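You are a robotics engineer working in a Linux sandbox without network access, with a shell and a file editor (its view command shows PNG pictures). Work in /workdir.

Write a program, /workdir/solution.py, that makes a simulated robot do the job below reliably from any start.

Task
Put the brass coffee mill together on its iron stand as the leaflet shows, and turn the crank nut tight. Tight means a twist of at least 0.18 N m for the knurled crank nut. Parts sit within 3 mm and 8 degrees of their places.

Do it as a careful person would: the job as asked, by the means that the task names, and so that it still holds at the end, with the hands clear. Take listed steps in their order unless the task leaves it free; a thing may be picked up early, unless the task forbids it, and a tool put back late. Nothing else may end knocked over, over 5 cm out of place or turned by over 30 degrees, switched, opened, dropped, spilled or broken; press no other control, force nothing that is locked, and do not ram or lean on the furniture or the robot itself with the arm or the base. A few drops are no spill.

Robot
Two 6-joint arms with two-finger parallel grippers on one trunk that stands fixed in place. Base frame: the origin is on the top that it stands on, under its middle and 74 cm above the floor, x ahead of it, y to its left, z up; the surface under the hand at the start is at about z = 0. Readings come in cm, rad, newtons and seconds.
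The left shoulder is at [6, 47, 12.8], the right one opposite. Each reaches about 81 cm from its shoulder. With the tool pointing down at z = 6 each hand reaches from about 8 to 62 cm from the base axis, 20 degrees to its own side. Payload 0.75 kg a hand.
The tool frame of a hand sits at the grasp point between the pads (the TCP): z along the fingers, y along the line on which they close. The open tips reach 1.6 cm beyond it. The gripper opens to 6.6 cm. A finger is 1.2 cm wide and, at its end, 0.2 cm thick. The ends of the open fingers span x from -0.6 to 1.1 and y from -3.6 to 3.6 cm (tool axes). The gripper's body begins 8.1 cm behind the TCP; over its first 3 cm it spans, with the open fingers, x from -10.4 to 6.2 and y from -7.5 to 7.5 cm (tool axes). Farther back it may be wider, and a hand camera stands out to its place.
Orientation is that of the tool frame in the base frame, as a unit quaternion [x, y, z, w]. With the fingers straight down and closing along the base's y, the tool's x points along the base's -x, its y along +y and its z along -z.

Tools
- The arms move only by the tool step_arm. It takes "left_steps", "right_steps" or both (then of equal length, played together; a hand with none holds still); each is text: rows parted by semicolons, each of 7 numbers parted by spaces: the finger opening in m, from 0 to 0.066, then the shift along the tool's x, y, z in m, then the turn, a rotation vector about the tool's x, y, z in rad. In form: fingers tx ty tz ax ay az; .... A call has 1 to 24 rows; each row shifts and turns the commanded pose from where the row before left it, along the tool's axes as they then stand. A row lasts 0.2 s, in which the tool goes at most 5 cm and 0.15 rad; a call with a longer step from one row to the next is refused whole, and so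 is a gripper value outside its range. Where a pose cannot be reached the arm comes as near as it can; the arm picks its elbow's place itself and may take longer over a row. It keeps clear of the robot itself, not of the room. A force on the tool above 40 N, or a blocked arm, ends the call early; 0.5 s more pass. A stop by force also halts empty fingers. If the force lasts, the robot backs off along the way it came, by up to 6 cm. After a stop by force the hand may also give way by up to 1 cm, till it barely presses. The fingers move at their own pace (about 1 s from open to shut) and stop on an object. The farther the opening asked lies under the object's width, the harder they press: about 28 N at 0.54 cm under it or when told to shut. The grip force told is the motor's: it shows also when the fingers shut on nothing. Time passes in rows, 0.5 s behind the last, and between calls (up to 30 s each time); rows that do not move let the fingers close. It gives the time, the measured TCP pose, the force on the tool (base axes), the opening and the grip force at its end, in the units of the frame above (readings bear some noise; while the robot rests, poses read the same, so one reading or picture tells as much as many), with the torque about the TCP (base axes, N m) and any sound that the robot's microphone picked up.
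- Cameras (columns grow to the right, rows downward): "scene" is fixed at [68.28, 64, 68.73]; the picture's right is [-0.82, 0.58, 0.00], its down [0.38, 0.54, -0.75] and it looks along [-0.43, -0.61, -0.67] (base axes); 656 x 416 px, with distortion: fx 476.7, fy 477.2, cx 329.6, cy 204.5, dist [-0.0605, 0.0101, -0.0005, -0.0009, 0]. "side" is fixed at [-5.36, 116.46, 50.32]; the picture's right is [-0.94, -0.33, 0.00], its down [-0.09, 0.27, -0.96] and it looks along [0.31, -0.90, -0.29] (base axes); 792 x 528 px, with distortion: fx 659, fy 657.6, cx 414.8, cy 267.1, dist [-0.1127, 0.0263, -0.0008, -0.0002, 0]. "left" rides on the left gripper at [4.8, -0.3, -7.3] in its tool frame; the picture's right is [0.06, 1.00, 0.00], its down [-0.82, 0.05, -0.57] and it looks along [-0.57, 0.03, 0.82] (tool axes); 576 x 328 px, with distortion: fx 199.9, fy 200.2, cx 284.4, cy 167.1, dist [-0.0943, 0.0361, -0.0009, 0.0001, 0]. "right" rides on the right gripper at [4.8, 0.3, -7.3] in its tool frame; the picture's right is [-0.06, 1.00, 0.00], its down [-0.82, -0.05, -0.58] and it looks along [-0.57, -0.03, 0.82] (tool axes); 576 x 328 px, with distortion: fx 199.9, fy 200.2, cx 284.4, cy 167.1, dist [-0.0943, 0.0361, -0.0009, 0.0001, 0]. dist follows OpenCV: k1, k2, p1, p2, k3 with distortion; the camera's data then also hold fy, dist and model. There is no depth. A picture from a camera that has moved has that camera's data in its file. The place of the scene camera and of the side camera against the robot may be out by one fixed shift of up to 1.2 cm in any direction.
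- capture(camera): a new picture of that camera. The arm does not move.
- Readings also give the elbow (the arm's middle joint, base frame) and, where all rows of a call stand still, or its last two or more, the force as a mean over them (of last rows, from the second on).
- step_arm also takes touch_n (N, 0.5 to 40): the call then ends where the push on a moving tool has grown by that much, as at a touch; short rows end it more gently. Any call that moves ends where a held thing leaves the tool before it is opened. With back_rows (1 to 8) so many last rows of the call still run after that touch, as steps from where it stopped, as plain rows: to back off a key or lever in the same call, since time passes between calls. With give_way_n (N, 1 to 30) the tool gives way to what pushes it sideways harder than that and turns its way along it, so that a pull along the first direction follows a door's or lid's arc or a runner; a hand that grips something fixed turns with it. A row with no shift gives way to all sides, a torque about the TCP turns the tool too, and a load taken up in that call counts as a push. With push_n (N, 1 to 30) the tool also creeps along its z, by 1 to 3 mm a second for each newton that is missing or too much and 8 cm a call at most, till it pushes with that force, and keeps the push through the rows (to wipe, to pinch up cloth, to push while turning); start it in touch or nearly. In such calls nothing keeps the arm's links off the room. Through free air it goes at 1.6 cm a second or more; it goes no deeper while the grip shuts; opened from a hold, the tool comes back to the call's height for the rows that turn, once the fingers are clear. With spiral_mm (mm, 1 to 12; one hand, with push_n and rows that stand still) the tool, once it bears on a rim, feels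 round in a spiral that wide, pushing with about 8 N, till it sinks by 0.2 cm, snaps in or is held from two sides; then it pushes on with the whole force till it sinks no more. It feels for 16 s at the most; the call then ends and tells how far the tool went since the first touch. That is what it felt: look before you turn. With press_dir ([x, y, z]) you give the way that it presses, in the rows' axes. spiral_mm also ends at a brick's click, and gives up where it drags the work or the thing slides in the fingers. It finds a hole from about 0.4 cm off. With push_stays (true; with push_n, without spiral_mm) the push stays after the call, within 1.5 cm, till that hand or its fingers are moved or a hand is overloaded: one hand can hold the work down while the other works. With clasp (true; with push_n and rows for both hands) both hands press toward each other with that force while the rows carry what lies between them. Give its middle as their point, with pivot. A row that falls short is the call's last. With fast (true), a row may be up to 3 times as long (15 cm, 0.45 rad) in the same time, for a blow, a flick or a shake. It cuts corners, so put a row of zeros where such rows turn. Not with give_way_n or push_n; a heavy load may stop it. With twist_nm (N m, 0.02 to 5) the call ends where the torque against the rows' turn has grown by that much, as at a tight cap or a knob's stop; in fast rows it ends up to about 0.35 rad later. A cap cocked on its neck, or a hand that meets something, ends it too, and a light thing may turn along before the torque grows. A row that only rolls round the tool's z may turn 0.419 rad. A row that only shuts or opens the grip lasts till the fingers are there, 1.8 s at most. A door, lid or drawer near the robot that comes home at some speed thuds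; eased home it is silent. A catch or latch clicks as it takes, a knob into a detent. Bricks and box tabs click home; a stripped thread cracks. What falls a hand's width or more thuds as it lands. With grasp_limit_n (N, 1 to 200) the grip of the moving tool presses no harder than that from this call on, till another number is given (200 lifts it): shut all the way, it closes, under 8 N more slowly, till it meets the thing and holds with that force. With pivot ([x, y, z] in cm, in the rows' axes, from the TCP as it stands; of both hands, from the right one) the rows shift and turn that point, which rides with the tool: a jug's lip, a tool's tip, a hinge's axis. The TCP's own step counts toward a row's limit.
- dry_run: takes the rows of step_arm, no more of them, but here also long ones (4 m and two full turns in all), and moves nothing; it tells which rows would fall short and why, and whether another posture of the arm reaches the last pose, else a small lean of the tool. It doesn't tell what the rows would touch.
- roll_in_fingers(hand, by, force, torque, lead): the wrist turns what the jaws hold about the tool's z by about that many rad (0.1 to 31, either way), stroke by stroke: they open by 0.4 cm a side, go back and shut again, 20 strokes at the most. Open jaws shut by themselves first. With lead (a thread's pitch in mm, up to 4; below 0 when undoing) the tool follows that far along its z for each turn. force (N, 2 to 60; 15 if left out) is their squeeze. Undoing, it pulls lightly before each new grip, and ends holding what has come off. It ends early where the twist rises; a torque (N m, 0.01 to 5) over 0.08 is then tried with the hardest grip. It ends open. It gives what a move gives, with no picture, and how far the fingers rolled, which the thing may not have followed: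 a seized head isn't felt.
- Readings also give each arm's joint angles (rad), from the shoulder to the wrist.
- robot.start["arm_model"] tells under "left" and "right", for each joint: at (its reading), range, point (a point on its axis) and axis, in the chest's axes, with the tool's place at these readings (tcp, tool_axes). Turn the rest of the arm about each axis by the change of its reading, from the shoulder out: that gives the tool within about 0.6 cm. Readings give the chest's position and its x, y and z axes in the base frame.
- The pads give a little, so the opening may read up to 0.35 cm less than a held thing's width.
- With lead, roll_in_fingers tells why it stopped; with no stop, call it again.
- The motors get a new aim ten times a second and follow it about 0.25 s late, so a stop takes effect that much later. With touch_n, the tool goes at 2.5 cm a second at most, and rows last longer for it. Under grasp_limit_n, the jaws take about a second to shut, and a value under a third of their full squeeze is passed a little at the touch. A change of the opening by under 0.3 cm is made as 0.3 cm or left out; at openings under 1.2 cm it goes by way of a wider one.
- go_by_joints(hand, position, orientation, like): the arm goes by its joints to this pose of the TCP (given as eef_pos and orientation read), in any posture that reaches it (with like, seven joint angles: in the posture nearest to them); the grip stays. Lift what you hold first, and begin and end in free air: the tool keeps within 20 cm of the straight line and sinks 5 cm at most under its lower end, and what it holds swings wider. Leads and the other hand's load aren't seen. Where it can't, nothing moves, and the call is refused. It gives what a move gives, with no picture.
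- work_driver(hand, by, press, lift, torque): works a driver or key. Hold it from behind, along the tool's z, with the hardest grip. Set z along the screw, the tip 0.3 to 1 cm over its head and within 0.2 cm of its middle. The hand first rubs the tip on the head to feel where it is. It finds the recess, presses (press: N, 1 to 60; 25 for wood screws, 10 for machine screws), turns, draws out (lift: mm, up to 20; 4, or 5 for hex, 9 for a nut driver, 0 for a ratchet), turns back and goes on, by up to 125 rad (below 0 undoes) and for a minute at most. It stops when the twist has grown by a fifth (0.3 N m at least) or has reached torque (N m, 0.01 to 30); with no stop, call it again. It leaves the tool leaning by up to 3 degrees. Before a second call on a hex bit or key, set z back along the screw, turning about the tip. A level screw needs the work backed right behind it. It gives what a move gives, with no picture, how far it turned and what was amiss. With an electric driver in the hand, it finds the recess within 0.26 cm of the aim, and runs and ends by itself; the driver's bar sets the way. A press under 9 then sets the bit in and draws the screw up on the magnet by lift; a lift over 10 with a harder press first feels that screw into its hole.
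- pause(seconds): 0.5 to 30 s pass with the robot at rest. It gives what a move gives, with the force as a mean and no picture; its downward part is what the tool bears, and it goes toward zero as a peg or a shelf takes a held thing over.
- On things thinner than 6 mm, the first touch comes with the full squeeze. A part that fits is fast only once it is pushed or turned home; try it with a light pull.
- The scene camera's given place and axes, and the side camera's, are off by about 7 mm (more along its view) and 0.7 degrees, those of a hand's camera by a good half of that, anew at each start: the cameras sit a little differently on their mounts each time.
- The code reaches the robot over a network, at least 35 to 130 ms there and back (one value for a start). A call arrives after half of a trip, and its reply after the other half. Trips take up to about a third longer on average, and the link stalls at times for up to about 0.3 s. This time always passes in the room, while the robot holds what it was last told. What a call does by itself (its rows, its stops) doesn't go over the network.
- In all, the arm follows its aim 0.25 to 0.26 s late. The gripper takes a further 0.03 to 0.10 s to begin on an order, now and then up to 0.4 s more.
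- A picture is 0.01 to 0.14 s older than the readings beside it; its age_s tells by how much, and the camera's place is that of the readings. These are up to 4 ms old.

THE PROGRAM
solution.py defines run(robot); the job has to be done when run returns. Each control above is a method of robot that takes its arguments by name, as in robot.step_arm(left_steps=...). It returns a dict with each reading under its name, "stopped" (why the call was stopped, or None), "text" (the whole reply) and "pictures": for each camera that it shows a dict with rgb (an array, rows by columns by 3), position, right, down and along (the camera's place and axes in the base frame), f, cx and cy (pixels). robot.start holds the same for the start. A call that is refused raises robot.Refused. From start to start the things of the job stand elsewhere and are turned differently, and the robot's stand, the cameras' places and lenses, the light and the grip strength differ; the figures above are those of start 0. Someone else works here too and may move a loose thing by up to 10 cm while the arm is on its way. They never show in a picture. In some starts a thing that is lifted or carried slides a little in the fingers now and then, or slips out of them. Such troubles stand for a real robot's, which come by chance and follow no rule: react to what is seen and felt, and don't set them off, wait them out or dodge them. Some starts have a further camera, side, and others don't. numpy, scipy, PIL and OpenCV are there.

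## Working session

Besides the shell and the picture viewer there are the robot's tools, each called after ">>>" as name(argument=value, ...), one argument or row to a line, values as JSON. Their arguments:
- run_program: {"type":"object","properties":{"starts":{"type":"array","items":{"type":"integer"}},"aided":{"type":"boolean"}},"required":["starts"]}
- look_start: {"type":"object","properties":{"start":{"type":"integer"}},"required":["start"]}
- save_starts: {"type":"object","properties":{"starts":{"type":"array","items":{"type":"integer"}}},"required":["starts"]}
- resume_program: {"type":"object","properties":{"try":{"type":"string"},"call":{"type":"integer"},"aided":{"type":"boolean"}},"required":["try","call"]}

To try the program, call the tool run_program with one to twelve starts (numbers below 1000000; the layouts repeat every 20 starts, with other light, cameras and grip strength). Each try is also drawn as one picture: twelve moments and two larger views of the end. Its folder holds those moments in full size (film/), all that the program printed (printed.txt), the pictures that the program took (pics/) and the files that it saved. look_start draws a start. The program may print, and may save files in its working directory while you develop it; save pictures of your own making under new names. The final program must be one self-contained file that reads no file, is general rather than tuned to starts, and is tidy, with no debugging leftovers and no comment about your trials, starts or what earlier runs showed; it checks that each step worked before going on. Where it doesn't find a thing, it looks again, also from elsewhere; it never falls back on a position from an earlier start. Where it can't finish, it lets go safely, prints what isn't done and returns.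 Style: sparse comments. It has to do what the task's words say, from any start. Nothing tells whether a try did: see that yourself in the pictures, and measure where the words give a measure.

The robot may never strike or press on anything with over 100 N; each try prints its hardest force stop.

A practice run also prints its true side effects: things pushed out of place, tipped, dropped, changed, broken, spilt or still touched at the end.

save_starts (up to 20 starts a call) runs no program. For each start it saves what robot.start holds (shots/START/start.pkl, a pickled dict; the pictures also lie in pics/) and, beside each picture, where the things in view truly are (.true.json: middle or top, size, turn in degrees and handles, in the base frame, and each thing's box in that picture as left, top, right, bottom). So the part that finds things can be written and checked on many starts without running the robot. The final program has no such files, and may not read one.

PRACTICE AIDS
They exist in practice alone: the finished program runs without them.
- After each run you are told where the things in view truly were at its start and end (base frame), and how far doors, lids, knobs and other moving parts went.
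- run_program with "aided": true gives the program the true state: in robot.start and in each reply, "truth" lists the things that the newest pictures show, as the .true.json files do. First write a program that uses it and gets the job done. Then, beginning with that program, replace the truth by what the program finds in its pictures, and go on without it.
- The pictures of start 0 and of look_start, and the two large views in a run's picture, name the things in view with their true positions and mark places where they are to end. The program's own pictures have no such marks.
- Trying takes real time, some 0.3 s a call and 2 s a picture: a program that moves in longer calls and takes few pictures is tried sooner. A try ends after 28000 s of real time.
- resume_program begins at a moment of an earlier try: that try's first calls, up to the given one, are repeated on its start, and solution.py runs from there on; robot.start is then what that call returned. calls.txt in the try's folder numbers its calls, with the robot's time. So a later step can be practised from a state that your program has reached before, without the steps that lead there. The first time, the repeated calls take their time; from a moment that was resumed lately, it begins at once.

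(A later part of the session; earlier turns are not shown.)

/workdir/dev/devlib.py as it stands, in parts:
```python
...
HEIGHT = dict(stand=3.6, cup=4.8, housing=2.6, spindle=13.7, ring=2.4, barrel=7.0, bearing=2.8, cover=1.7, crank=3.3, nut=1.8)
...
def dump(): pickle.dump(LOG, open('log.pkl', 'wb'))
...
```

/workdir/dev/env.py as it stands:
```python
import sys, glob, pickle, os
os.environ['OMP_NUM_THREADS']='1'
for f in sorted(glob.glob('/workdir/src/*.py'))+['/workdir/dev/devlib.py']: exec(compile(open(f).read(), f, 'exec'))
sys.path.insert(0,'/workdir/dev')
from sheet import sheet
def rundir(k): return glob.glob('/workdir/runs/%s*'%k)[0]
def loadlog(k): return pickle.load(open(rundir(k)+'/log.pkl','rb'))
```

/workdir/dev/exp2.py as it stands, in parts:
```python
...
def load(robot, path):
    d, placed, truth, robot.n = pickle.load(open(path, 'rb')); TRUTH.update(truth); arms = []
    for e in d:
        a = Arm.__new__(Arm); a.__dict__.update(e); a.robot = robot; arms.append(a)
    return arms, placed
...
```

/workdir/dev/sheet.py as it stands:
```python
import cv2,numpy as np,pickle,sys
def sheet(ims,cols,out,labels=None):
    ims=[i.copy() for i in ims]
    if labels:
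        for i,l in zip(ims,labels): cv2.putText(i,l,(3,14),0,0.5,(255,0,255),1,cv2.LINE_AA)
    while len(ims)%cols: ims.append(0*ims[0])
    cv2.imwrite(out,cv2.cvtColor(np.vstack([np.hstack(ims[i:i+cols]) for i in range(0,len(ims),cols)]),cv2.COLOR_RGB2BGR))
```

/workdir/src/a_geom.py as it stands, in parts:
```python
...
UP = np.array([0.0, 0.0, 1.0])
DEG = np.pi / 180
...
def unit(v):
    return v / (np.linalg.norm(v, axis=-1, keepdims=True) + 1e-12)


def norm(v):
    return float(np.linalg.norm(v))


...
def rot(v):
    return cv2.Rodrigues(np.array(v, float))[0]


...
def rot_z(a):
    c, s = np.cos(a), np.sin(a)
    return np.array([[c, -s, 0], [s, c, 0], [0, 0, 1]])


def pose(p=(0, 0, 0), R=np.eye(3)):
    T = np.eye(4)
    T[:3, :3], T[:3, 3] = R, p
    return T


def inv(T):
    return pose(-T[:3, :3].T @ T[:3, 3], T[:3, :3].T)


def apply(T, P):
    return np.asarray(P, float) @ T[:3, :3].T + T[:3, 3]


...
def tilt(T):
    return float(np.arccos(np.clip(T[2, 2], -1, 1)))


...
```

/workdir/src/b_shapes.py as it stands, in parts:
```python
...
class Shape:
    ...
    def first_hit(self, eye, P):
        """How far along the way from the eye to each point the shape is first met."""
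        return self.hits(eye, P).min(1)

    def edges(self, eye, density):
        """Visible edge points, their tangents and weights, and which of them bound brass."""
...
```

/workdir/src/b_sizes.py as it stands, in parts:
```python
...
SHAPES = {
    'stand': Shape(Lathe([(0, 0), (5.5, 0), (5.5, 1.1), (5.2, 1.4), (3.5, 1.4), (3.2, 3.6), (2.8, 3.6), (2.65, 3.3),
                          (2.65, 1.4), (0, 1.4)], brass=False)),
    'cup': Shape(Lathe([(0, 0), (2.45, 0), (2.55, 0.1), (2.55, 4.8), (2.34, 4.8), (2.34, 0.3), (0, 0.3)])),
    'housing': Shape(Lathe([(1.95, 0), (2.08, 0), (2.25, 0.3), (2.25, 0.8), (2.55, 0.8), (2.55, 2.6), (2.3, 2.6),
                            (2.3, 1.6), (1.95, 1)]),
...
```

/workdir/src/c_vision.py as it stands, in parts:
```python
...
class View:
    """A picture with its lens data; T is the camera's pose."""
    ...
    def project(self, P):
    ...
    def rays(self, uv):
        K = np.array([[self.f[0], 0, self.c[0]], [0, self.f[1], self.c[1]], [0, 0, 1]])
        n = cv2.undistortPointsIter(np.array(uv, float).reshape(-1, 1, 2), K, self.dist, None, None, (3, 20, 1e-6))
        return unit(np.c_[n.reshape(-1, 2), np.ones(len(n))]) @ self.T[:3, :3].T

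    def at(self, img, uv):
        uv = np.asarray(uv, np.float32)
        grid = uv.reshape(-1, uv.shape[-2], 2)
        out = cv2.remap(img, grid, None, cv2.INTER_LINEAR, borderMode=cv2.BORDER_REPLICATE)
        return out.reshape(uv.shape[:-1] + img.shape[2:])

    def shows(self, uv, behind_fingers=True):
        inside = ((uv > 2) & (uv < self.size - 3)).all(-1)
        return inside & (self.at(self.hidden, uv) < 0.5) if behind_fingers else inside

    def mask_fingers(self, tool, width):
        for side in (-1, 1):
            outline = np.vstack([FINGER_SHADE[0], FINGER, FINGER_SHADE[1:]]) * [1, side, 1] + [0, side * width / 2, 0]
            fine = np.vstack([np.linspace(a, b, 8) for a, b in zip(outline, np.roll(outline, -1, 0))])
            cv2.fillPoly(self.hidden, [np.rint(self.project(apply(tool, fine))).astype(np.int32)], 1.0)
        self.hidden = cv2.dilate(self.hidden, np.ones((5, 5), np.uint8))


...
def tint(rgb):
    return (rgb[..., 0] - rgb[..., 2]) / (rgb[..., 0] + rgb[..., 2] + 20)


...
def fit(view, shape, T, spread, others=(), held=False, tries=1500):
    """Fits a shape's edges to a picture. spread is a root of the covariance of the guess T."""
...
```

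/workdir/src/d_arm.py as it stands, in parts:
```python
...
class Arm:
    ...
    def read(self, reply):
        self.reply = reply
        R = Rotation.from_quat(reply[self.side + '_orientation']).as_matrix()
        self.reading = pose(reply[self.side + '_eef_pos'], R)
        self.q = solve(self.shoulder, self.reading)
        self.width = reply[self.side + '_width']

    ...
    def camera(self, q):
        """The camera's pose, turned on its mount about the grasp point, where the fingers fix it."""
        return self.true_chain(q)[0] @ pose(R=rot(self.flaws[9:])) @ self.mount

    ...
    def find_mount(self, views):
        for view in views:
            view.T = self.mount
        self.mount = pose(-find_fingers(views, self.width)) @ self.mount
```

>>> run_program(
  starts=[0,2,3,4,6,8,11,14,15,16,19,10],
  aided=true,
)

```text
start 0: the program ran to its end; ended at 25 s after 24 calls; force stops 0; side effects: none; picture: runs/012_start0/film.png
truly, at the start (base frame, cm): iron mill stand middle [33.1, -0.6, 3.0], turned -84.0 degrees; brass grounds cup middle [35.4, 33.6, 3.1], turned -32.0 degrees; brass burr housing middle [29.0, 25.0, 2.5], turned -90.0 degrees; steel burr spindle middle [44.0, -11.0, 8.4], turned -90.0 degrees; steel ring burr middle [28.9, 10.0, 2.4], turned -45.0 degrees; engraved hopper barrel middle [45.2, -4.1, 4.7], turned -91.0 degrees; spoked spindle bearing middle [51.2, 29.8, 2.6], turned -41.0 degrees; domed mill cover middle [47.8, -26.8, 2.1], turned 29.0 degrees; brass mill crank middle [39.6, -19.8, 2.9], turned 76.0 degrees; knurled crank nut middle [44.1, 10.7, 2.1], turned -113.0 degrees; white prep board middle [37.0, 2.0, 1.3], turned -90.0 degrees; coffee mill leaflet middle [62.8, 2.0, 13.3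], turned -90.0 degrees; oblong dish middle [36.0, -41.0, 1.0], turned -90.0 degrees; olive soap middle [44.0, -41.0, 1.4], turned -90.0 degrees
truly, at the end (base frame, cm): iron mill stand middle [33.1, -0.6, 3.0], turned -84.0 degrees; brass grounds cup middle [35.4, 33.6, 3.1], turned -32.0 degrees; brass burr housing middle [29.0, 25.0, 2.5], turned -90.0 degrees; steel burr spindle middle [44.0, -11.0, 8.4], turned -90.0 degrees; steel ring burr middle [28.9, 10.0, 2.4], turned -45.0 degrees; engraved hopper barrel middle [45.2, -4.1, 4.7], turned -91.0 degrees; spoked spindle bearing middle [51.2, 29.8, 2.6], turned -41.0 degrees; domed mill cover middle [47.8, -26.8, 2.1], turned 29.0 degrees; brass mill crank middle [39.6, -19.8, 2.9], turned 76.0 degrees; knurled crank nut middle [44.1, 10.7, 2.1], turned -113.0 degrees; oblong dish middle [36.0, -41.0, 1.0], turned -90.0 degrees; olive soap middle [44.0, -41.0, 1.4], turned -90.0 degrees

start 2: the program ran to its end; ended at 24 s after 24 calls; force stops 0; side effects: none; picture: runs/012_start2/film.png
truly, at the start (base frame, cm): iron mill stand middle [34.0, -8.0, 3.0], turned -90.0 degrees; brass grounds cup middle [34.1, 7.4, 3.6], turned -51.0 degrees; brass burr housing middle [29.0, 15.0, 2.5], turned -90.0 degrees; steel burr spindle middle [44.0, -21.0, 8.4], turned -90.0 degrees; steel ring burr middle [21.1, -1.4, 2.1], turned 142.0 degrees; engraved hopper barrel middle [46.7, 0.5, 4.7], turned -47.0 degrees; spoked spindle bearing middle [40.6, 23.2, 2.2], turned 6.0 degrees; domed mill cover middle [29.0, -31.0, 2.1], turned -90.0 degrees; brass mill crank middle [42.2, -28.4, 2.9], turned 65.0 degrees; knurled crank nut middle [47.3, -6.0, 2.1], turned -174.0 degrees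; white prep board middle [37.0, -8.0, 1.3], turned -90.0 degrees; coffee mill leaflet middle [62.8, -8.0, 13.3], turned -90.0 degrees
truly, at the end (base frame, cm): iron mill stand middle [34.0, -8.0, 3.0], turned -90.0 degrees; brass grounds cup middle [34.1, 7.4, 3.6], turned -51.0 degrees; brass burr housing middle [29.0, 15.0, 2.5], turned -90.0 degrees; steel burr spindle middle [44.0, -21.0, 8.4], turned -90.0 degrees; steel ring burr middle [21.1, -1.4, 2.1], turned 142.0 degrees; engraved hopper barrel middle [46.7, 0.5, 4.7], turned -47.0 degrees; spoked spindle bearing middle [40.6, 23.2, 2.2], turned 6.0 degrees; domed mill cover middle [29.0, -31.0, 2.1], turned -90.0 degrees; brass mill crank middle [42.2, -28.4, 2.9], turned 65.0 degrees; knurled crank nut middle [47.3, -6.0, 2.1], turned -174.0 degrees; oblong dish middle [36.0, -51.0, 1.0], turned -90.0 degrees; olive soap middle [44.0, -51.0, 1.4], turned -90.0 degrees; white prep board middle [37.0, -8.0, 1.3], turned -90.0 degrees

start 3: the program ran to its end; ended at 25 s after 24 calls; force stops 0; side effects: none; picture: runs/012_start3/film.png
truly, at the start (base frame, cm): iron mill stand middle [29.0, -3.0, 3.0], turned -90.0 degrees; brass grounds cup middle [21.7, 12.3, 3.6], turned -41.0 degrees; brass burr housing middle [24.0, 20.0, 2.5], turned -90.0 degrees; steel burr spindle middle [39.0, -16.0, 8.4], turned -90.0 degrees; steel ring burr middle [18.7, -8.8, 2.4], turned -43.0 degrees; engraved hopper barrel middle [42.4, -3.8, 4.7], turned -88.0 degrees; spoked spindle bearing middle [37.4, 20.6, 2.6], turned -54.0 degrees; domed mill cover middle [24.0, -26.0, 2.1], turned -90.0 degrees; brass mill crank middle [38.6, -24.5, 2.9], turned 0.0 degrees; knurled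 crank nut middle [34.1, -11.7, 2.1], turned -105.0 degrees; white prep board middle [32.0, -3.0, 1.3], turned -90.0 degrees; coffee mill leaflet middle [58.3, -4.5, 13.3], turned -90.0 degrees; olive soap middle [39.0, -46.0, 1.4], turned -90.0 degrees; oblong dish middle [31.0, -46.0, 1.0], turned -90.0 degrees
truly, at the end (base frame, cm): iron mill stand middle [29.0, -3.0, 3.0], turned -90.0 degrees; brass grounds cup middle [21.7, 12.3, 3.6], turned -41.0 degrees; brass burr housing middle [24.0, 20.0, 2.5], turned -90.0 degrees; steel burr spindle middle [39.0, -16.0, 8.4], turned -90.0 degrees; steel ring burr middle [18.7, -8.8, 2.4], turned -43.0 degrees; engraved hopper barrel middle [42.4, -3.8, 4.7], turned -88.0 degrees; spoked spindle bearing middle [37.4, 20.6, 2.6], turned -54.0 degrees; domed mill cover middle [24.0, -26.0, 2.1], turned -90.0 degrees; brass mill crank middle [38.6, -24.5, 2.9], turned 0.0 degrees; knurled crank nut middle [34.1, -11.7, 2.1], turned -105.0 degrees; oblong dish middle [31.0, -46.0, 1.0], turned -90.0 degrees; olive soap middle [39.0, -46.0, 1.4], turned -90.0 degrees; checked napkin middle [57.3, -45.9, 2.9], its own corners [[59.6, -46.9, 0.1], [55.4, -58.5, 0.1], [61.9, -48.1, 0.8], [56.5, -32.6, 0.1]], 17% lying open; white prep board middle [32.0, -3.0, 1.3], turned -90.0 degrees

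start 4: the program ran to its end; ended at 24 s after 24 calls; force stops 0; side effects: none; picture: runs/012_start4/film.png
truly, at the start (base frame, cm): iron mill stand middle [21.1, 1.2, 3.0], turned -136.0 degrees; brass grounds cup middle [22.7, 16.2, 3.6], turned 74.0 degrees; brass burr housing middle [19.0, 25.0, 2.5], turned -90.0 degrees; steel burr spindle middle [34.0, -11.0, 8.4], turned -90.0 degrees; steel ring burr middle [19.0, -11.0, 2.4], turned -90.0 degrees; engraved hopper barrel middle [36.0, 11.2, 4.7], turned -15.0 degrees; spoked spindle bearing middle [33.7, 34.3, 1.7], turned -91.0 degrees; domed mill cover middle [41.4, -25.2, 2.1], turned 116.0 degrees; brass mill crank middle [37.0, -2.3, 2.9], turned 29.0 degrees; knurled crank nut middle [28.6, -13.0, 2.1], turned 61.0 degrees; white prep board middle [27.0, 2.0, 1.3], turned -90.0 degrees; coffee mill leaflet middle [52.8, 2.0, 13.3], turned -90.0 degrees
truly, at the end (base frame, cm): iron mill stand middle [21.1, 1.2, 3.0], turned -136.0 degrees; brass grounds cup middle [22.7, 16.2, 3.6], turned 74.0 degrees; brass burr housing middle [19.0, 25.0, 2.5], turned -90.0 degrees; steel burr spindle middle [34.0, -11.0, 8.4], turned -90.0 degrees; steel ring burr middle [19.0, -11.0, 2.4], turned -90.0 degrees; engraved hopper barrel middle [36.0, 11.2, 4.7], turned -15.0 degrees; spoked spindle bearing middle [33.7, 34.3, 1.7], turned -91.0 degrees; domed mill cover middle [41.4, -25.2, 2.1], turned 116.0 degrees; brass mill crank middle [37.0, -2.3, 2.9], turned 29.0 degrees; knurled crank nut middle [28.6, -13.0, 2.1], turned 61.0 degrees; oblong dish middle [26.0, -41.0, 1.0], turned -90.0 degrees; olive soap middle [34.0, -41.0, 1.4], turned -90.0 degrees; checked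 napkin middle [52.3, -40.9, 2.9], its own corners [[54.7, -41.9, 0.1], [50.4, -53.5, 0.1], [56.9, -43.1, 0.8], [51.5, -27.6, 0.1]], 17% lying open; white prep board middle [27.0, 2.0, 1.3], turned -90.0 degrees

start 6: the program ran to its end; ended at 26 s after 24 calls; force stops 0; side effects: none; picture: runs/012_start6/film.png
truly, at the start (base frame, cm): iron mill stand middle [22.7, -0.7, 3.0], turned 93.0 degrees; brass grounds cup middle [15.9, 12.2, 3.6], turned -114.0 degrees; brass burr housing middle [19.0, 20.0, 2.5], turned -90.0 degrees; steel burr spindle middle [34.0, -16.0, 8.4], turned -90.0 degrees; steel ring burr middle [10.0, -5.3, 1.8], turned -30.0 degrees; engraved hopper barrel middle [35.2, 6.5, 4.7], turned 168.0 degrees; spoked spindle bearing middle [38.0, 28.3, 2.1], turned -28.0 degrees; domed mill cover middle [22.7, -24.4, 2.1], turned -179.0 degrees; brass mill crank middle [36.6, -3.3, 2.9], turned -176.0 degrees; knurled crank nut middle [25.5, -12.4, 2.1], turned 8.0 degrees; coffee mill leaflet middle [52.8, -3.0, 13.3], turned -90.0 degrees; white prep board middle [27.0, -3.0, 1.3], turned -90.0 degrees; olive soap middle [34.0, -46.0, 1.4], turned -90.0 degrees; oblong dish middle [26.0, -46.0, 1.0], turned -90.0 degrees
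truly, at the end (base frame, cm): iron mill stand middle [22.7, -0.7, 3.0], turned 93.0 degrees; brass grounds cup middle [15.9, 12.2, 3.6], turned -114.0 degrees; brass burr housing middle [19.0, 20.0, 2.5], turned -90.0 degrees; steel burr spindle middle [34.0, -16.0, 8.4], turned -90.0 degrees; steel ring burr middle [10.0, -5.3, 1.8], turned -30.0 degrees; engraved hopper barrel middle [35.2, 6.5, 4.7], turned 168.0 degrees; spoked spindle bearing middle [38.0, 28.3, 2.1], turned -28.0 degrees; domed mill cover middle [22.7, -24.4, 2.1], turned -179.0 degrees; brass mill crank middle [36.6, -3.3, 2.9], turned -176.0 degrees; knurled crank nut middle [25.5, -12.4, 2.1], turned 8.0 degrees; oblong dish middle [26.0, -46.0, 1.0], turned -90.0 degrees; olive soap middle [34.0, -46.0, 1.4], turned -90.0 degrees; checked napkin middle [52.3, -45.9, 2.9], its own corners [[54.6, -46.9, 0.1], [50.4, -58.5, 0.1], [56.9, -48.1, 0.8], [51.5, -32.6, 0.1]], 17% lying open; white prep board middle [27.0, -3.0, 1.3], turned -90.0 degrees

start 8: the program ran to its end; ended at 24 s after 24 calls; force stops 0; side effects: none; picture: runs/012_start8/film.png
truly, at the start (base frame, cm): iron mill stand middle [34.0, -8.0, 3.0], turned -90.0 degrees; brass grounds cup middle [33.5, 6.1, 3.6], turned -76.0 degrees; brass burr housing middle [26.2, 10.5, 2.5], turned 93.0 degrees; steel burr spindle middle [44.0, -21.0, 8.4], turned -90.0 degrees; steel ring burr middle [23.1, -12.6, 2.4], turned -61.0 degrees; engraved hopper barrel middle [45.1, 9.2, 4.7], turned 85.0 degrees; spoked spindle bearing middle [39.0, 22.9, 2.3], turned 139.0 degrees; domed mill cover middle [29.0, -31.0, 2.1], turned -90.0 degrees; brass mill crank middle [46.5, -30.4, 2.9], turned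 20.0 degrees; knurled crank nut middle [45.4, -11.1, 2.1], turned -17.0 degrees; white prep board middle [37.0, -8.0, 1.3], turned -90.0 degrees; coffee mill leaflet middle [62.8, -8.0, 13.3], turned -90.0 degrees; oblong dish middle [36.0, -51.0, 1.0], turned -90.0 degrees; olive soap middle [44.0, -51.0, 1.4], turned -90.0 degrees; checked napkin middle [62.3, -50.9, 2.9], its own corners [[64.6, -51.9, 0.1], [60.4, -63.5, 0.1], [66.9, -53.1, 0.8], [61.5, -37.6, 0.1]], 17% lying open
truly, at the end (base frame, cm): iron mill stand middle [34.0, -8.0, 3.0], turned -90.0 degrees; brass grounds cup middle [33.5, 6.1, 3.6], turned -76.0 degrees; brass burr housing middle [26.2, 10.5, 2.5], turned 93.0 degrees; steel burr spindle middle [44.0, -21.0, 8.4], turned -90.0 degrees; steel ring burr middle [23.1, -12.6, 2.4], turned -61.0 degrees; engraved hopper barrel middle [45.1, 9.2, 4.7], turned 85.0 degrees; spoked spindle bearing middle [39.0, 22.9, 2.3], turned 139.0 degrees; domed mill cover middle [29.0, -31.0, 2.1], turned -90.0 degrees; brass mill crank middle [46.5, -30.4, 2.9], turned 20.0 degrees; knurled crank nut middle [45.4, -11.1, 2.1], turned -17.0 degrees; oblong dish middle [36.0, -51.0, 1.0], turned -90.0 degrees; olive soap middle [44.0, -51.0, 1.4], turned -90.0 degrees; white prep board middle [37.0, -8.0, 1.3], turned -90.0 degrees

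start 11: the program ran to its end; ended at 24 s after 24 calls; force stops 0; side effects: none; picture: runs/012_start11/film.png
truly, at the start (base frame, cm): iron mill stand middle [17.3, 2.3, 3.0], turned 12.0 degrees; brass grounds cup middle [14.0, 15.0, 3.6], turned -90.0 degrees; brass burr housing middle [14.0, 25.0, 2.5], turned -90.0 degrees; steel burr spindle middle [29.0, -11.0, 8.4], turned -90.0 degrees; steel ring burr middle [5.5, 10.2, 1.9], turned -29.0 degrees; engraved hopper barrel middle [21.7, 17.0, 4.7], turned 36.0 degrees; spoked spindle bearing middle [24.2, 33.0, 2.2], turned -16.0 degrees; domed mill cover middle [37.8, -24.5, 1.8], turned -64.0 degrees; brass mill crank middle [20.1, -10.0, 2.9], turned 3.0 degrees; knurled crank nut middle [31.6, 7.7, 2.1], turned 16.0 degrees; checked napkin middle [47.3, -40.9, 2.9], its own corners [[49.7, -41.9, 0.1], [45.4, -53.5, 0.1], [51.9, -43.1, 0.8], [46.5, -27.6, 0.1]], 17% lying open; olive soap middle [29.0, -41.0, 1.4], turned -90.0 degrees; oblong dish middle [21.0, -41.0, 1.0], turned -90.0 degrees; coffee mill leaflet middle [47.8, 2.0, 13.3], turned -90.0 degrees
truly, at the end (base frame, cm): iron mill stand middle [17.3, 2.3, 3.0], turned 12.0 degrees; brass grounds cup middle [14.0, 15.0, 3.6], turned -90.0 degrees; brass burr housing middle [14.0, 25.0, 2.5], turned -90.0 degrees; steel burr spindle middle [29.0, -11.0, 8.4], turned -90.0 degrees; steel ring burr middle [5.5, 10.2, 1.9], turned -29.0 degrees; engraved hopper barrel middle [21.7, 17.0, 4.7], turned 36.0 degrees; spoked spindle bearing middle [24.2, 33.0, 2.2], turned -16.0 degrees; domed mill cover middle [37.8, -24.5, 1.8], turned -64.0 degrees; brass mill crank middle [20.1, -10.0, 2.9], turned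 3.0 degrees; knurled crank nut middle [31.6, 7.7, 2.1], turned 16.0 degrees; oblong dish middle [21.0, -41.0, 1.0], turned -90.0 degrees; olive soap middle [29.0, -41.0, 1.4], turned -90.0 degrees; checked napkin middle [47.3, -40.9, 2.9], its own corners [[49.7, -41.9, 0.1], [45.4, -53.5, 0.1], [51.9, -43.1, 0.8], [46.5, -27.6, 0.1]], 17% lying open; white prep board middle [22.0, 2.0, 1.3], turned -90.0 degrees

start 14: the program ran to its end; ended at 26 s after 24 calls; force stops 0; side effects: none; picture: runs/012_start14/film.png
truly, at the start (base frame, cm): iron mill stand middle [19.0, -8.9, 3.0], turned 170.0 degrees; brass grounds cup middle [14.1, 12.0, 3.6], turned -139.0 degrees; brass burr housing middle [14.0, 20.0, 2.5], turned -90.0 degrees; steel burr spindle middle [29.0, -16.0, 8.4], turned -90.0 degrees; steel ring burr middle [4.6, -8.9, 1.2], turned 97.0 degrees; engraved hopper barrel middle [31.8, -6.2, 4.7], turned -89.0 degrees; spoked spindle bearing middle [25.7, 29.9, 1.4], turned -122.0 degrees; domed mill cover middle [35.0, -31.4, 2.1], turned 122.0 degrees; brass mill crank middle [18.9, -22.0, 2.9], turned -17.0 degrees; knurled crank nut middle [27.8, 5.6, 2.1], turned -99.0 degrees; coffee mill leaflet middle [47.8, -3.0, 13.3], turned -90.0 degrees; white prep board middle [22.0, -3.0, 1.3], turned -90.0 degrees; olive soap middle [29.0, -46.0, 1.4], turned -90.0 degrees; checked napkin middle [47.3, -45.9, 2.9], its own corners [[49.6, -46.9, 0.1], [45.4, -58.5, 0.1], [51.9, -48.1, 0.8], [46.5, -32.6, 0.1]], 17% lying open; oblong dish middle [21.0, -46.0, 1.0], turned -90.0 degrees
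truly, at the end (base frame, cm): iron mill stand middle [19.0, -8.9, 3.0], turned 170.0 degrees; brass grounds cup middle [14.1, 12.0, 3.6], turned -139.0 degrees; brass burr housing middle [14.0, 20.0, 2.5], turned -90.0 degrees; steel burr spindle middle [29.0, -16.0, 8.4], turned -90.0 degrees; steel ring burr middle [4.6, -8.9, 1.2], turned 97.0 degrees; engraved hopper barrel middle [31.8, -6.2, 4.7], turned -89.0 degrees; spoked spindle bearing middle [25.7, 29.9, 1.4], turned -122.0 degrees; domed mill cover middle [35.0, -31.4, 2.1], turned 122.0 degrees; brass mill crank middle [18.9, -22.0, 2.9], turned -17.0 degrees; knurled crank nut middle [27.8, 5.6, 2.1], turned -99.0 degrees; oblong dish middle [21.0, -46.0, 1.0], turned -90.0 degrees; olive soap middle [29.0, -46.0, 1.4], turned -90.0 degrees; checked napkin middle [47.3, -45.9, 2.9], its own corners [[49.6, -46.9, 0.1], [45.4, -58.5, 0.1], [51.9, -48.1, 0.8], [46.5, -32.6, 0.1]], 17% lying open; white prep board middle [22.0, -3.0, 1.3], turned -90.0 degrees

start 15: the program ran to its end; ended at 24 s after 24 calls; force stops 0; side effects: none; picture: runs/012_start15/film.png
truly, at the start (base frame, cm): iron mill stand middle [34.5, -5.3, 3.0], turned -165.0 degrees; brass grounds cup middle [36.4, 29.8, 3.6], turned 0.0 degrees; brass burr housing middle [29.0, 25.0, 2.5], turned -90.0 degrees; steel burr spindle middle [44.0, -11.0, 8.4], turned -90.0 degrees; steel ring burr middle [20.1, -3.2, 1.8], turned -153.0 degrees; engraved hopper barrel middle [37.1, 21.9, 4.7], turned -176.0 degrees; spoked spindle bearing middle [46.2, 26.4, 2.6], turned 45.0 degrees; domed mill cover middle [33.4, -21.3, 2.1], turned -55.0 degrees; brass mill crank middle [50.1, -19.0, 2.9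], turned 94.0 degrees; knurled crank nut middle [35.5, 12.1, 2.1], turned -24.0 degrees; white prep board middle [37.0, 2.0, 1.3], turned -90.0 degrees; coffee mill leaflet middle [63.3, 6.4, 13.3], turned -90.0 degrees; oblong dish middle [36.0, -41.0, 1.0], turned -90.0 degrees; olive soap middle [44.0, -41.0, 1.4], turned -90.0 degrees
truly, at the end (base frame, cm): iron mill stand middle [34.5, -5.3, 3.0], turned -165.0 degrees; brass grounds cup middle [36.4, 29.8, 3.6], turned 0.0 degrees; brass burr housing middle [29.0, 25.0, 2.5], turned -90.0 degrees; steel burr spindle middle [44.0, -11.0, 8.4], turned -90.0 degrees; steel ring burr middle [20.1, -3.2, 1.8], turned -153.0 degrees; engraved hopper barrel middle [37.1, 21.9, 4.7], turned -176.0 degrees; spoked spindle bearing middle [46.2, 26.4, 2.6], turned 45.0 degrees; domed mill cover middle [33.4, -21.3, 2.1], turned -55.0 degrees; brass mill crank middle [50.1, -19.0, 2.9], turned 94.0 degrees; knurled crank nut middle [35.5, 12.1, 2.1], turned -24.0 degrees; oblong dish middle [36.0, -41.0, 1.0], turned -90.0 degrees; olive soap middle [44.0, -41.0, 1.4], turned -90.0 degrees

start 16: the program ran to its end; ended at 24 s after 24 calls; force stops 0; side effects: none; picture: runs/012_start16/film.png
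truly, at the start (base frame, cm): iron mill stand middle [21.3, -6.2, 3.0], turned -10.0 degrees; brass grounds cup middle [15.4, 6.5, 3.6], turned -40.0 degrees; brass burr housing middle [20.9, 18.9, 2.5], turned 5.0 degrees; steel burr spindle middle [34.0, -21.0, 8.4], turned -90.0 degrees; steel ring burr middle [19.0, -21.0, 2.4], turned -90.0 degrees; engraved hopper barrel middle [34.2, -4.2, 4.7], turned -69.0 degrees; spoked spindle bearing middle [32.3, 21.3, 2.6], turned -78.0 degrees; domed mill cover middle [43.1, -33.4, 1.7], turned 76.0 degrees; brass mill crank middle [24.6, -23.0, 2.9], turned -96.0 degrees; knurled crank nut middle [30.7, 7.7, 2.1], turned 88.0 degrees; coffee mill leaflet middle [52.8, -8.0, 13.3], turned -90.0 degrees; white prep board middle [27.0, -8.0, 1.3], turned -90.0 degrees; olive soap middle [34.0, -51.0, 1.4], turned -90.0 degrees; oblong dish middle [26.0, -51.0, 1.0], turned -90.0 degrees; checked napkin middle [52.3, -50.9, 2.9], its own corners [[54.7, -51.9, 0.1], [50.4, -63.5, 0.1], [56.9, -53.1, 0.8], [51.5, -37.6, 0.1]], 17% lying open
truly, at the end (base frame, cm): iron mill stand middle [21.3, -6.2, 3.0], turned -10.0 degrees; brass grounds cup middle [15.4, 6.5, 3.6], turned -40.0 degrees; brass burr housing middle [20.9, 18.9, 2.5], turned 5.0 degrees; steel burr spindle middle [34.0, -21.0, 8.4], turned -90.0 degrees; steel ring burr middle [19.0, -21.0, 2.4], turned -90.0 degrees; engraved hopper barrel middle [34.2, -4.2, 4.7], turned -69.0 degrees; spoked spindle bearing middle [32.3, 21.3, 2.6], turned -78.0 degrees; domed mill cover middle [43.1, -33.4, 1.7], turned 76.0 degrees; brass mill crank middle [24.6, -23.0, 2.9], turned -96.0 degrees; knurled crank nut middle [30.7, 7.7, 2.1], turned 88.0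 degrees; oblong dish middle [26.0, -51.0, 1.0], turned -90.0 degrees; olive soap middle [34.0, -51.0, 1.4], turned -90.0 degrees; white prep board middle [27.0, -8.0, 1.3], turned -90.0 degrees; checked napkin middle [52.3, -50.9, 2.9], its own corners [[54.7, -51.9, 0.1], [50.4, -63.5, 0.1], [56.9, -53.1, 0.8], [51.5, -37.6, 0.1]], 17% lying open

start 19: the program ran to its end; ended at 27 s after 24 calls; force stops 0; side effects: none; picture: runs/012_start19/film.png
truly, at the start (base frame, cm): iron mill stand middle [28.2, 5.0, 3.0], turned 169.0 degrees; brass grounds cup middle [15.4, 23.4, 3.1], turned 31.0 degrees; brass burr housing middle [26.0, 39.0, 1.9], turned 91.0 degrees; steel burr spindle middle [39.0, -6.0, 8.4], turned -90.0 degrees; steel ring burr middle [15.8, 4.5, 2.0], turned -47.0 degrees; engraved hopper barrel middle [41.0, 4.4, 4.7], turned 98.0 degrees; spoked spindle bearing middle [41.9, 39.3, 1.7], turned 87.0 degrees; domed mill cover middle [48.1, -20.3, 1.7], turned 156.0 degrees; brass mill crank middle [32.4, -10.1, 2.9], turned -177.0 degrees; knurled crank nut middle [43.0, 18.7, 2.1], turned 143.0 degrees; white prep board middle [32.0, 7.0, 1.3], turned -90.0 degrees; coffee mill leaflet middle [58.4, 7.7, 13.3], turned -90.0 degrees; oblong dish middle [31.0, -36.0, 1.0], turned -90.0 degrees; olive soap middle [39.0, -36.0, 1.4], turned -90.0 degrees
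truly, at the end (base frame, cm): iron mill stand middle [28.2, 5.0, 3.0], turned 169.0 degrees; brass grounds cup middle [15.4, 23.4, 3.1], turned 31.0 degrees; brass burr housing middle [26.0, 39.0, 1.9], turned 91.0 degrees; steel burr spindle middle [39.0, -6.0, 8.4], turned -90.0 degrees; steel ring burr middle [15.8, 4.5, 2.0], turned -47.0 degrees; engraved hopper barrel middle [41.0, 4.4, 4.7], turned 98.0 degrees; spoked spindle bearing middle [41.9, 39.3, 1.7], turned 87.0 degrees; domed mill cover middle [48.1, -20.3, 1.7], turned 156.0 degrees; brass mill crank middle [32.4, -10.1, 2.9], turned -177.0 degrees; knurled crank nut middle [43.0, 18.7, 2.1], turned 143.0 degrees; oblong dish middle [31.0, -36.0, 1.0], turned -90.0 degrees; olive soap middle [39.0, -36.0, 1.4], turned -90.0 degrees; white prep board middle [32.0, 7.0, 1.3], turned -90.0 degrees; checked napkin middle [57.3, -35.9, 2.9], its own corners [[59.6, -36.9, 0.1], [55.4, -48.5, 0.1], [61.9, -38.1, 0.8], [56.5, -22.6, 0.1]], 17% lying open

start 10: the program ran to its end; ended at 25 s after 24 calls; force stops 0; side effects: none; picture: runs/012_start10/film.png
truly, at the start (base frame, cm): iron mill stand middle [24.0, -8.0, 3.0], turned -90.0 degrees; brass grounds cup middle [20.8, 5.3, 3.6], turned -76.0 degrees; brass burr housing middle [19.0, 15.0, 2.5], turned -90.0 degrees; steel burr spindle middle [34.0, -21.0, 8.4], turned -90.0 degrees; steel ring burr middle [11.1, -9.6, 2.1], turned 102.0 degrees; engraved hopper barrel middle [30.7, 4.6, 4.7], turned 134.0 degrees; spoked spindle bearing middle [39.7, 18.6, 2.6], turned -36.0 degrees; domed mill cover middle [19.0, -31.0, 2.1], turned -90.0 degrees; brass mill crank middle [27.1, -21.1, 2.9], turned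 -42.0 degrees; knurled crank nut middle [24.8, -29.3, 2.1], turned 93.0 degrees; white prep board middle [27.0, -8.0, 1.3], turned -90.0 degrees; coffee mill leaflet middle [53.1, -9.4, 13.3], turned -89.0 degrees; olive soap middle [34.0, -51.0, 1.4], turned -90.0 degrees; oblong dish middle [26.0, -51.0, 1.0], turned -90.0 degrees
truly, at the end (base frame, cm): iron mill stand middle [24.0, -8.0, 3.0], turned -90.0 degrees; brass grounds cup middle [20.8, 5.3, 3.6], turned -76.0 degrees; brass burr housing middle [19.0, 15.0, 2.5], turned -90.0 degrees; steel burr spindle middle [34.0, -21.0, 8.4], turned -90.0 degrees; steel ring burr middle [11.1, -9.6, 2.1], turned 102.0 degrees; engraved hopper barrel middle [30.7, 4.6, 4.7], turned 134.0 degrees; spoked spindle bearing middle [39.7, 18.6, 2.6], turned -36.0 degrees; domed mill cover middle [19.0, -31.0, 2.1], turned -90.0 degrees; brass mill crank middle [27.1, -21.1, 2.9], turned -42.0 degrees; knurled crank nut middle [24.8, -29.3, 2.1], turned 93.0 degrees; oblong dish middle [26.0, -51.0, 1.0], turned -90.0 degrees; olive soap middle [34.0, -51.0, 1.4], turned -90.0 degrees; white prep board middle [27.0, -8.0, 1.3], turned -90.0 degrees; checked napkin middle [52.3, -50.9, 2.9], its own corners [[54.6, -51.9, 0.1], [50.4, -63.5, 0.1], [56.9, -53.1, 0.8], [51.5, -37.6, 0.1]], 17% lying open
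```

```bash
cd /workdir && cat >> dev/env.py <<'E'
class Fake:
    def __init__(s, start): s.start = start
def surveyset(k):
    d = rundir(k); start = pickle.load(open(d + '/start.pkl', 'rb')); L = loadlog(k)
    arms = [Arm(Fake(start), s) for s in ('left', 'right')]; views = []
    for a in arms:
        a.find_mount([View(e['pic']) for e in L if e['cam'] == a.side])
    for e in L:
        a = arms[e['cam'] == 'right']; a.read(e['read'])
        v = View(e['pic']); v.arm, v.q, v.T = a, a.q.copy(), a.camera(a.q); v.mask_fingers(a.tool, a.width); views.append(v)
    return arms, views, L[-1]['truth']
E
python3 - <<'E'
exec(open('dev/env.py').read())
arms,views,tr=surveyset('012_start19')
ims=[]
for v in views:
    im=v.img.astype(np.uint8).copy(); c,_=cv2.findContours(v.hidden.astype(np.uint8),cv2.RETR_LIST,cv2.CHAIN_APPROX_NONE); cv2.drawContours(im,c,-1,(0,255,0),1); ims.append(im[::-1,::-1])
sheet(ims[:9],3,'pics/s.png')
E
```

```text
(no output)
```

View /workdir/pics/s.png

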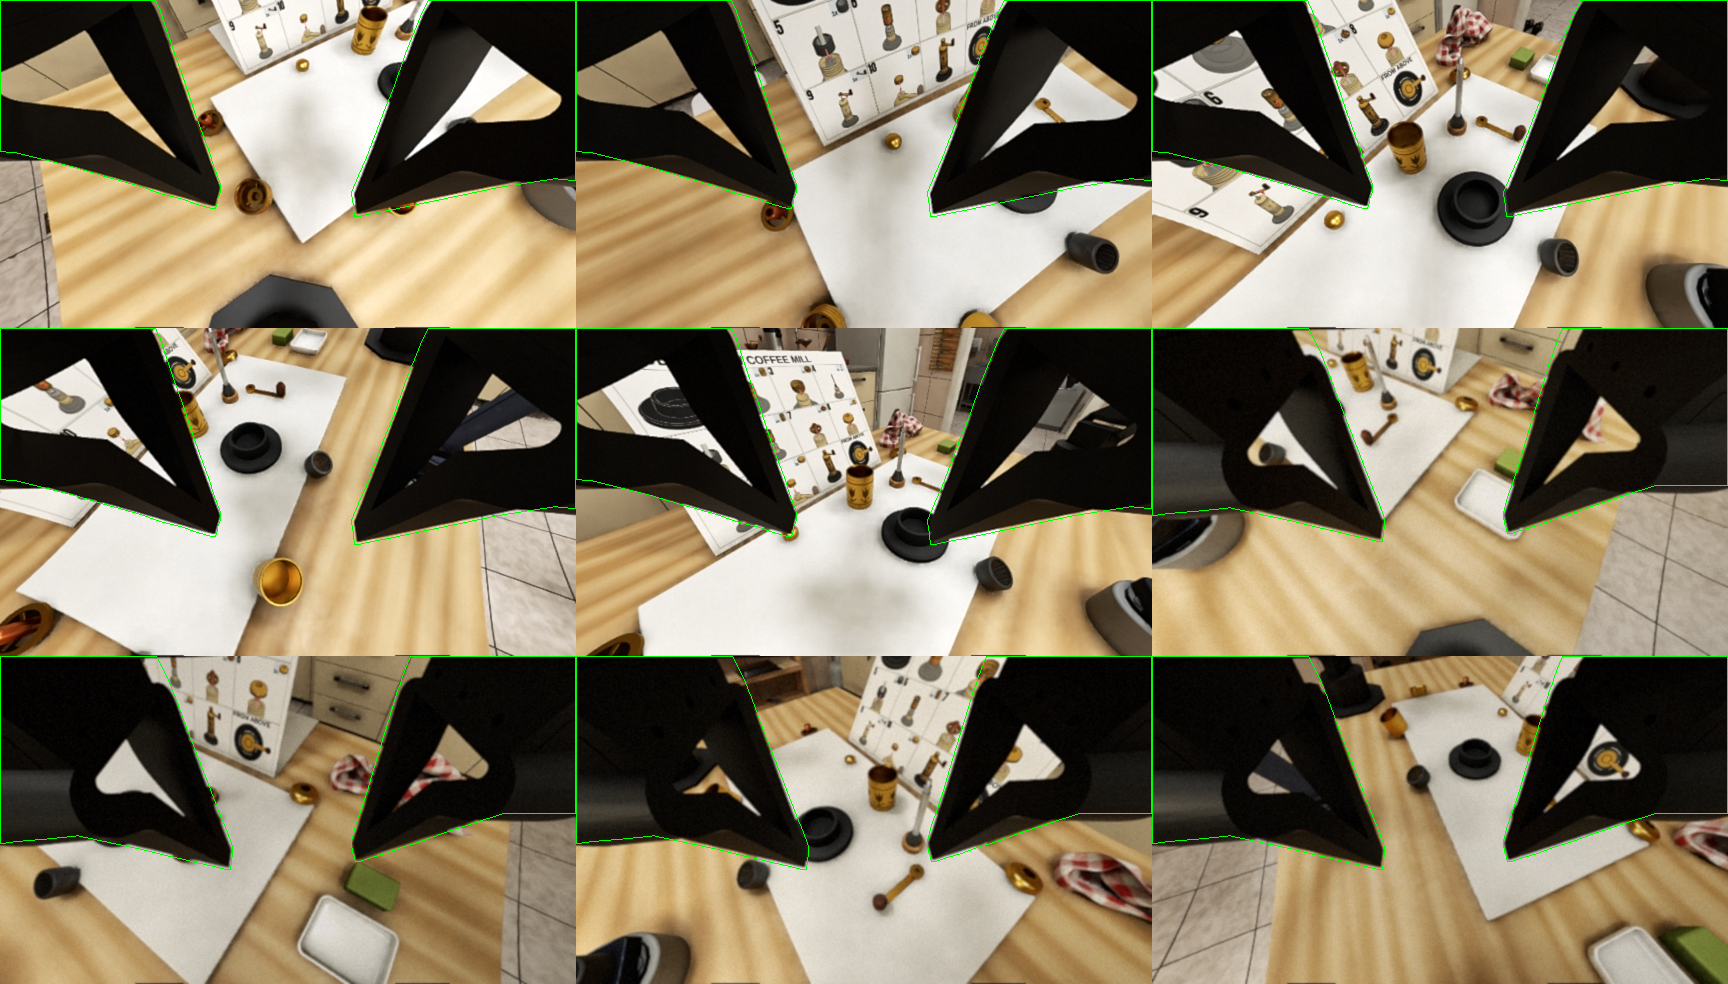

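```bash
cd /workdir && cat > src/c_wdetect.py <<'E'
BOARD_TOP = 1.2
# The radius of the dark blob that a part makes on the table, and the height of that blob's middle.
BLOBS = {'stand': (5.5, 1.5), 'cup': (2.5, 2.4), 'housing': (2.5, 1.4), 'spindle': (1.3, 1.5), 'ring': (2.5, 1.2),
         'barrel': (2.5, 3.5), 'bearing': (2.5, 1.1), 'cover': (2.5, 0.7), 'crank': (1.3, 1.7), 'nut': (1.3, 0.9)}


def table_grid(step, z):
    X, Y = np.meshgrid(np.arange(-4, 62, step), np.arange(-50, 50, step))
    return np.dstack([X, Y, np.full(X.shape, z)])


def on_plane(view, uv, z):
    eye, ray = view.T[:3, 3], view.rays(uv)[0]
    return eye + ray * (z - eye[2]) / ray[2]


def steeply_seen(view, P, limit=2.1):
    eye = view.T[:3, 3]
    return view.shows(view.project(P)) & (np.linalg.norm(P - eye, axis=-1) < limit * (eye[2] - P[..., 2]))


def whiteness(rgb):
    """1 on the board, -1 on the wooden table, 0 on anything dark."""
    return np.clip((0.19 - tint(rgb)) / 0.05, -1, 1) * (rgb[..., 2] > 55)


def dark_blobs(view, radius):
    """Pixels where something of about this radius lies on the table. Brass and iron are dark in blue."""
    P = table_grid(radius / 4, 2.2)
    uv, valid = view.project(P), steeply_seen(view, P).astype(np.float32)
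    dark = -np.log(view.at(view.img, uv)[..., 2] + 25) * valid
    inner, outer = (cv2.GaussianBlur(dark, (0, 0), s) / (cv2.GaussianBlur(valid, (0, 0), s) + 1e-6) for s in (2.4, 5))
    contrast = (inner - outer) * valid
    return uv[(contrast > 0.13) & (contrast >= cv2.dilate(contrast, np.ones((7, 7))))]


def likeness(view, name, found):
    """How well a fit's edges and the colours within and around it agree with the named part."""
    if found.seen == 0:
        return 0.0
    eye, shape = view.T[:3, 3], SHAPES[name]
    uv = view.project(apply(found.T, shape.edges(apply(inv(found.T), eye), 60)[0]))
    low, high, margin = uv.min(0), uv.max(0), 0.2 * np.ptp(uv, axis=0).min()
    grid = np.dstack(np.meshgrid(*np.linspace(low - margin, high + margin, 28).T))
    inside = np.isfinite(shape.first_hit(*(apply(inv(found.T), p) for p in (eye, eye + view.rays(grid))))).reshape(28, 28)
    around = cv2.dilate(inside.astype(np.uint8), np.ones((5, 5))) > inside
    shown, rgb = view.shows(grid), view.at(view.img, grid)
    if not (inside & shown).any() or not (around & shown).any():
        return 0.0
    dark = np.clip((105 - rgb[..., 2]) / 40, 0, 1)
    found.features = (found.score, found.seen, shown[inside].mean(), dark[inside & shown].mean(), dark[around & shown].mean(), np.median(tint(rgb)[inside & shown]), np.median(rgb[inside & shown].mean(1)))  # DEV
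    return found.score


def guesses(view, name, uv):
    """Poses in which the named part could lie at this pixel: level, or slanting off the board's edge."""
    height = BLOBS[name][1]
    middle = on_plane(view, uv, BOARD_TOP + height)
    angles = np.arange(24) * np.pi / 12
    circle = np.c_[np.cos(angles), np.sin(angles), 0 * angles]
    if name == 'crank':
        bars = view.project(middle - 1.5 * UP - circle[:, None] * np.linspace(2.5, 7.5, 8)[:, None])
        best = np.argsort(view.at(view.img, bars)[..., 2].mean(1))[:2]
        return [pose(middle - height * UP - 7.27 * circle[i], rot_z(angles[i])) for i in best]
    ring = view.project(middle - height * UP + circle * (BLOBS[name][0] + 2))
    white = whiteness(view.at(view.img, ring)) * view.shows(ring)
    found = [pose(on_plane(view, uv, height + BOARD_TOP * (white.mean() > -0.2)) - height * UP)]
    if name != 'spindle' and (white > 0.5).sum() > 2 and (white < -0.5).sum() > 4:
        R = rot(np.cross(unit((white - white.mean()) @ circle), UP) * min(0.42, 1.2 / BLOBS[name][0]))
        found.append(pose(on_plane(view, uv, height + 0.8) - height * R[:, 2], R))
    return found


def detect(view, names):
    """Fits of the named parts to the dark blobs of a picture."""
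    found = []
    for radius in {BLOBS[name][0] for name in names}:
        for uv, name in itertools.product(dark_blobs(view, radius), names):
            for T in guesses(view, name, uv) if BLOBS[name][0] == radius else []:
                ray = unit(T[:3, 3] - view.T[:3, 3])
                spread = np.diag([0.18 * radius] * 3 + [0.05 + 0.15 * tilt(T)] * 2 + [0.1 if name == 'crank' else 1e-3])
                spread[:3, :3] += np.outer(ray, ray) * 1.0
                match = fit(view, SHAPES[name], T, spread, tries=600)
                match.name, match.view, match.likeness = name, view, likeness(view, name, match)
                if match.likeness > 0.3:
                    found.append(match)
    return found


E
cat > dev/det1.py <<'E'
exec(open('/workdir/dev/env.py').read())
rows=[]
for s in sys.argv[2:]:
    arms,views,tr=surveyset('012_start%s'%s); t0=time.time()
    for k,v in enumerate(views):
        F=detect(v,list(SHAPES))
        for f in F:
            c=apply(f.T,(3.6 if f.name=='crank' else 0,0,HEIGHT[f.name]/2))
            d={n:norm(c-t['centre']) for n,t in tr.items()}; near=min(d,key=d.get)
            rows.append((int(s),k,f.name,near,d[near],c-tr[near]['centre'],tilt(f.T)/DEG,norm(c-v.T[:3,3]),f.features,c))
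    print(s,time.time()-t0)
pickle.dump(rows,open('/workdir/dev/det_%s.pkl'%sys.argv[1],'wb'))
E
(python3 dev/det1.py a 0 2 3 4 6 8 & python3 dev/det1.py b 11 14 15 16 19 10; wait) | tr '\n' ' '
```

```text
0 38.279441833496094 2 33.41000437736511 3 44.5401668548584 4 40.53024935722351 6 45.412349700927734 8 32.615280628204346 11 45.608845949172974 14 38.56940412521362 15 37.96125268936157 16 35.30170392990112 19 42.555113315582275 10 39.02832102775574 
```

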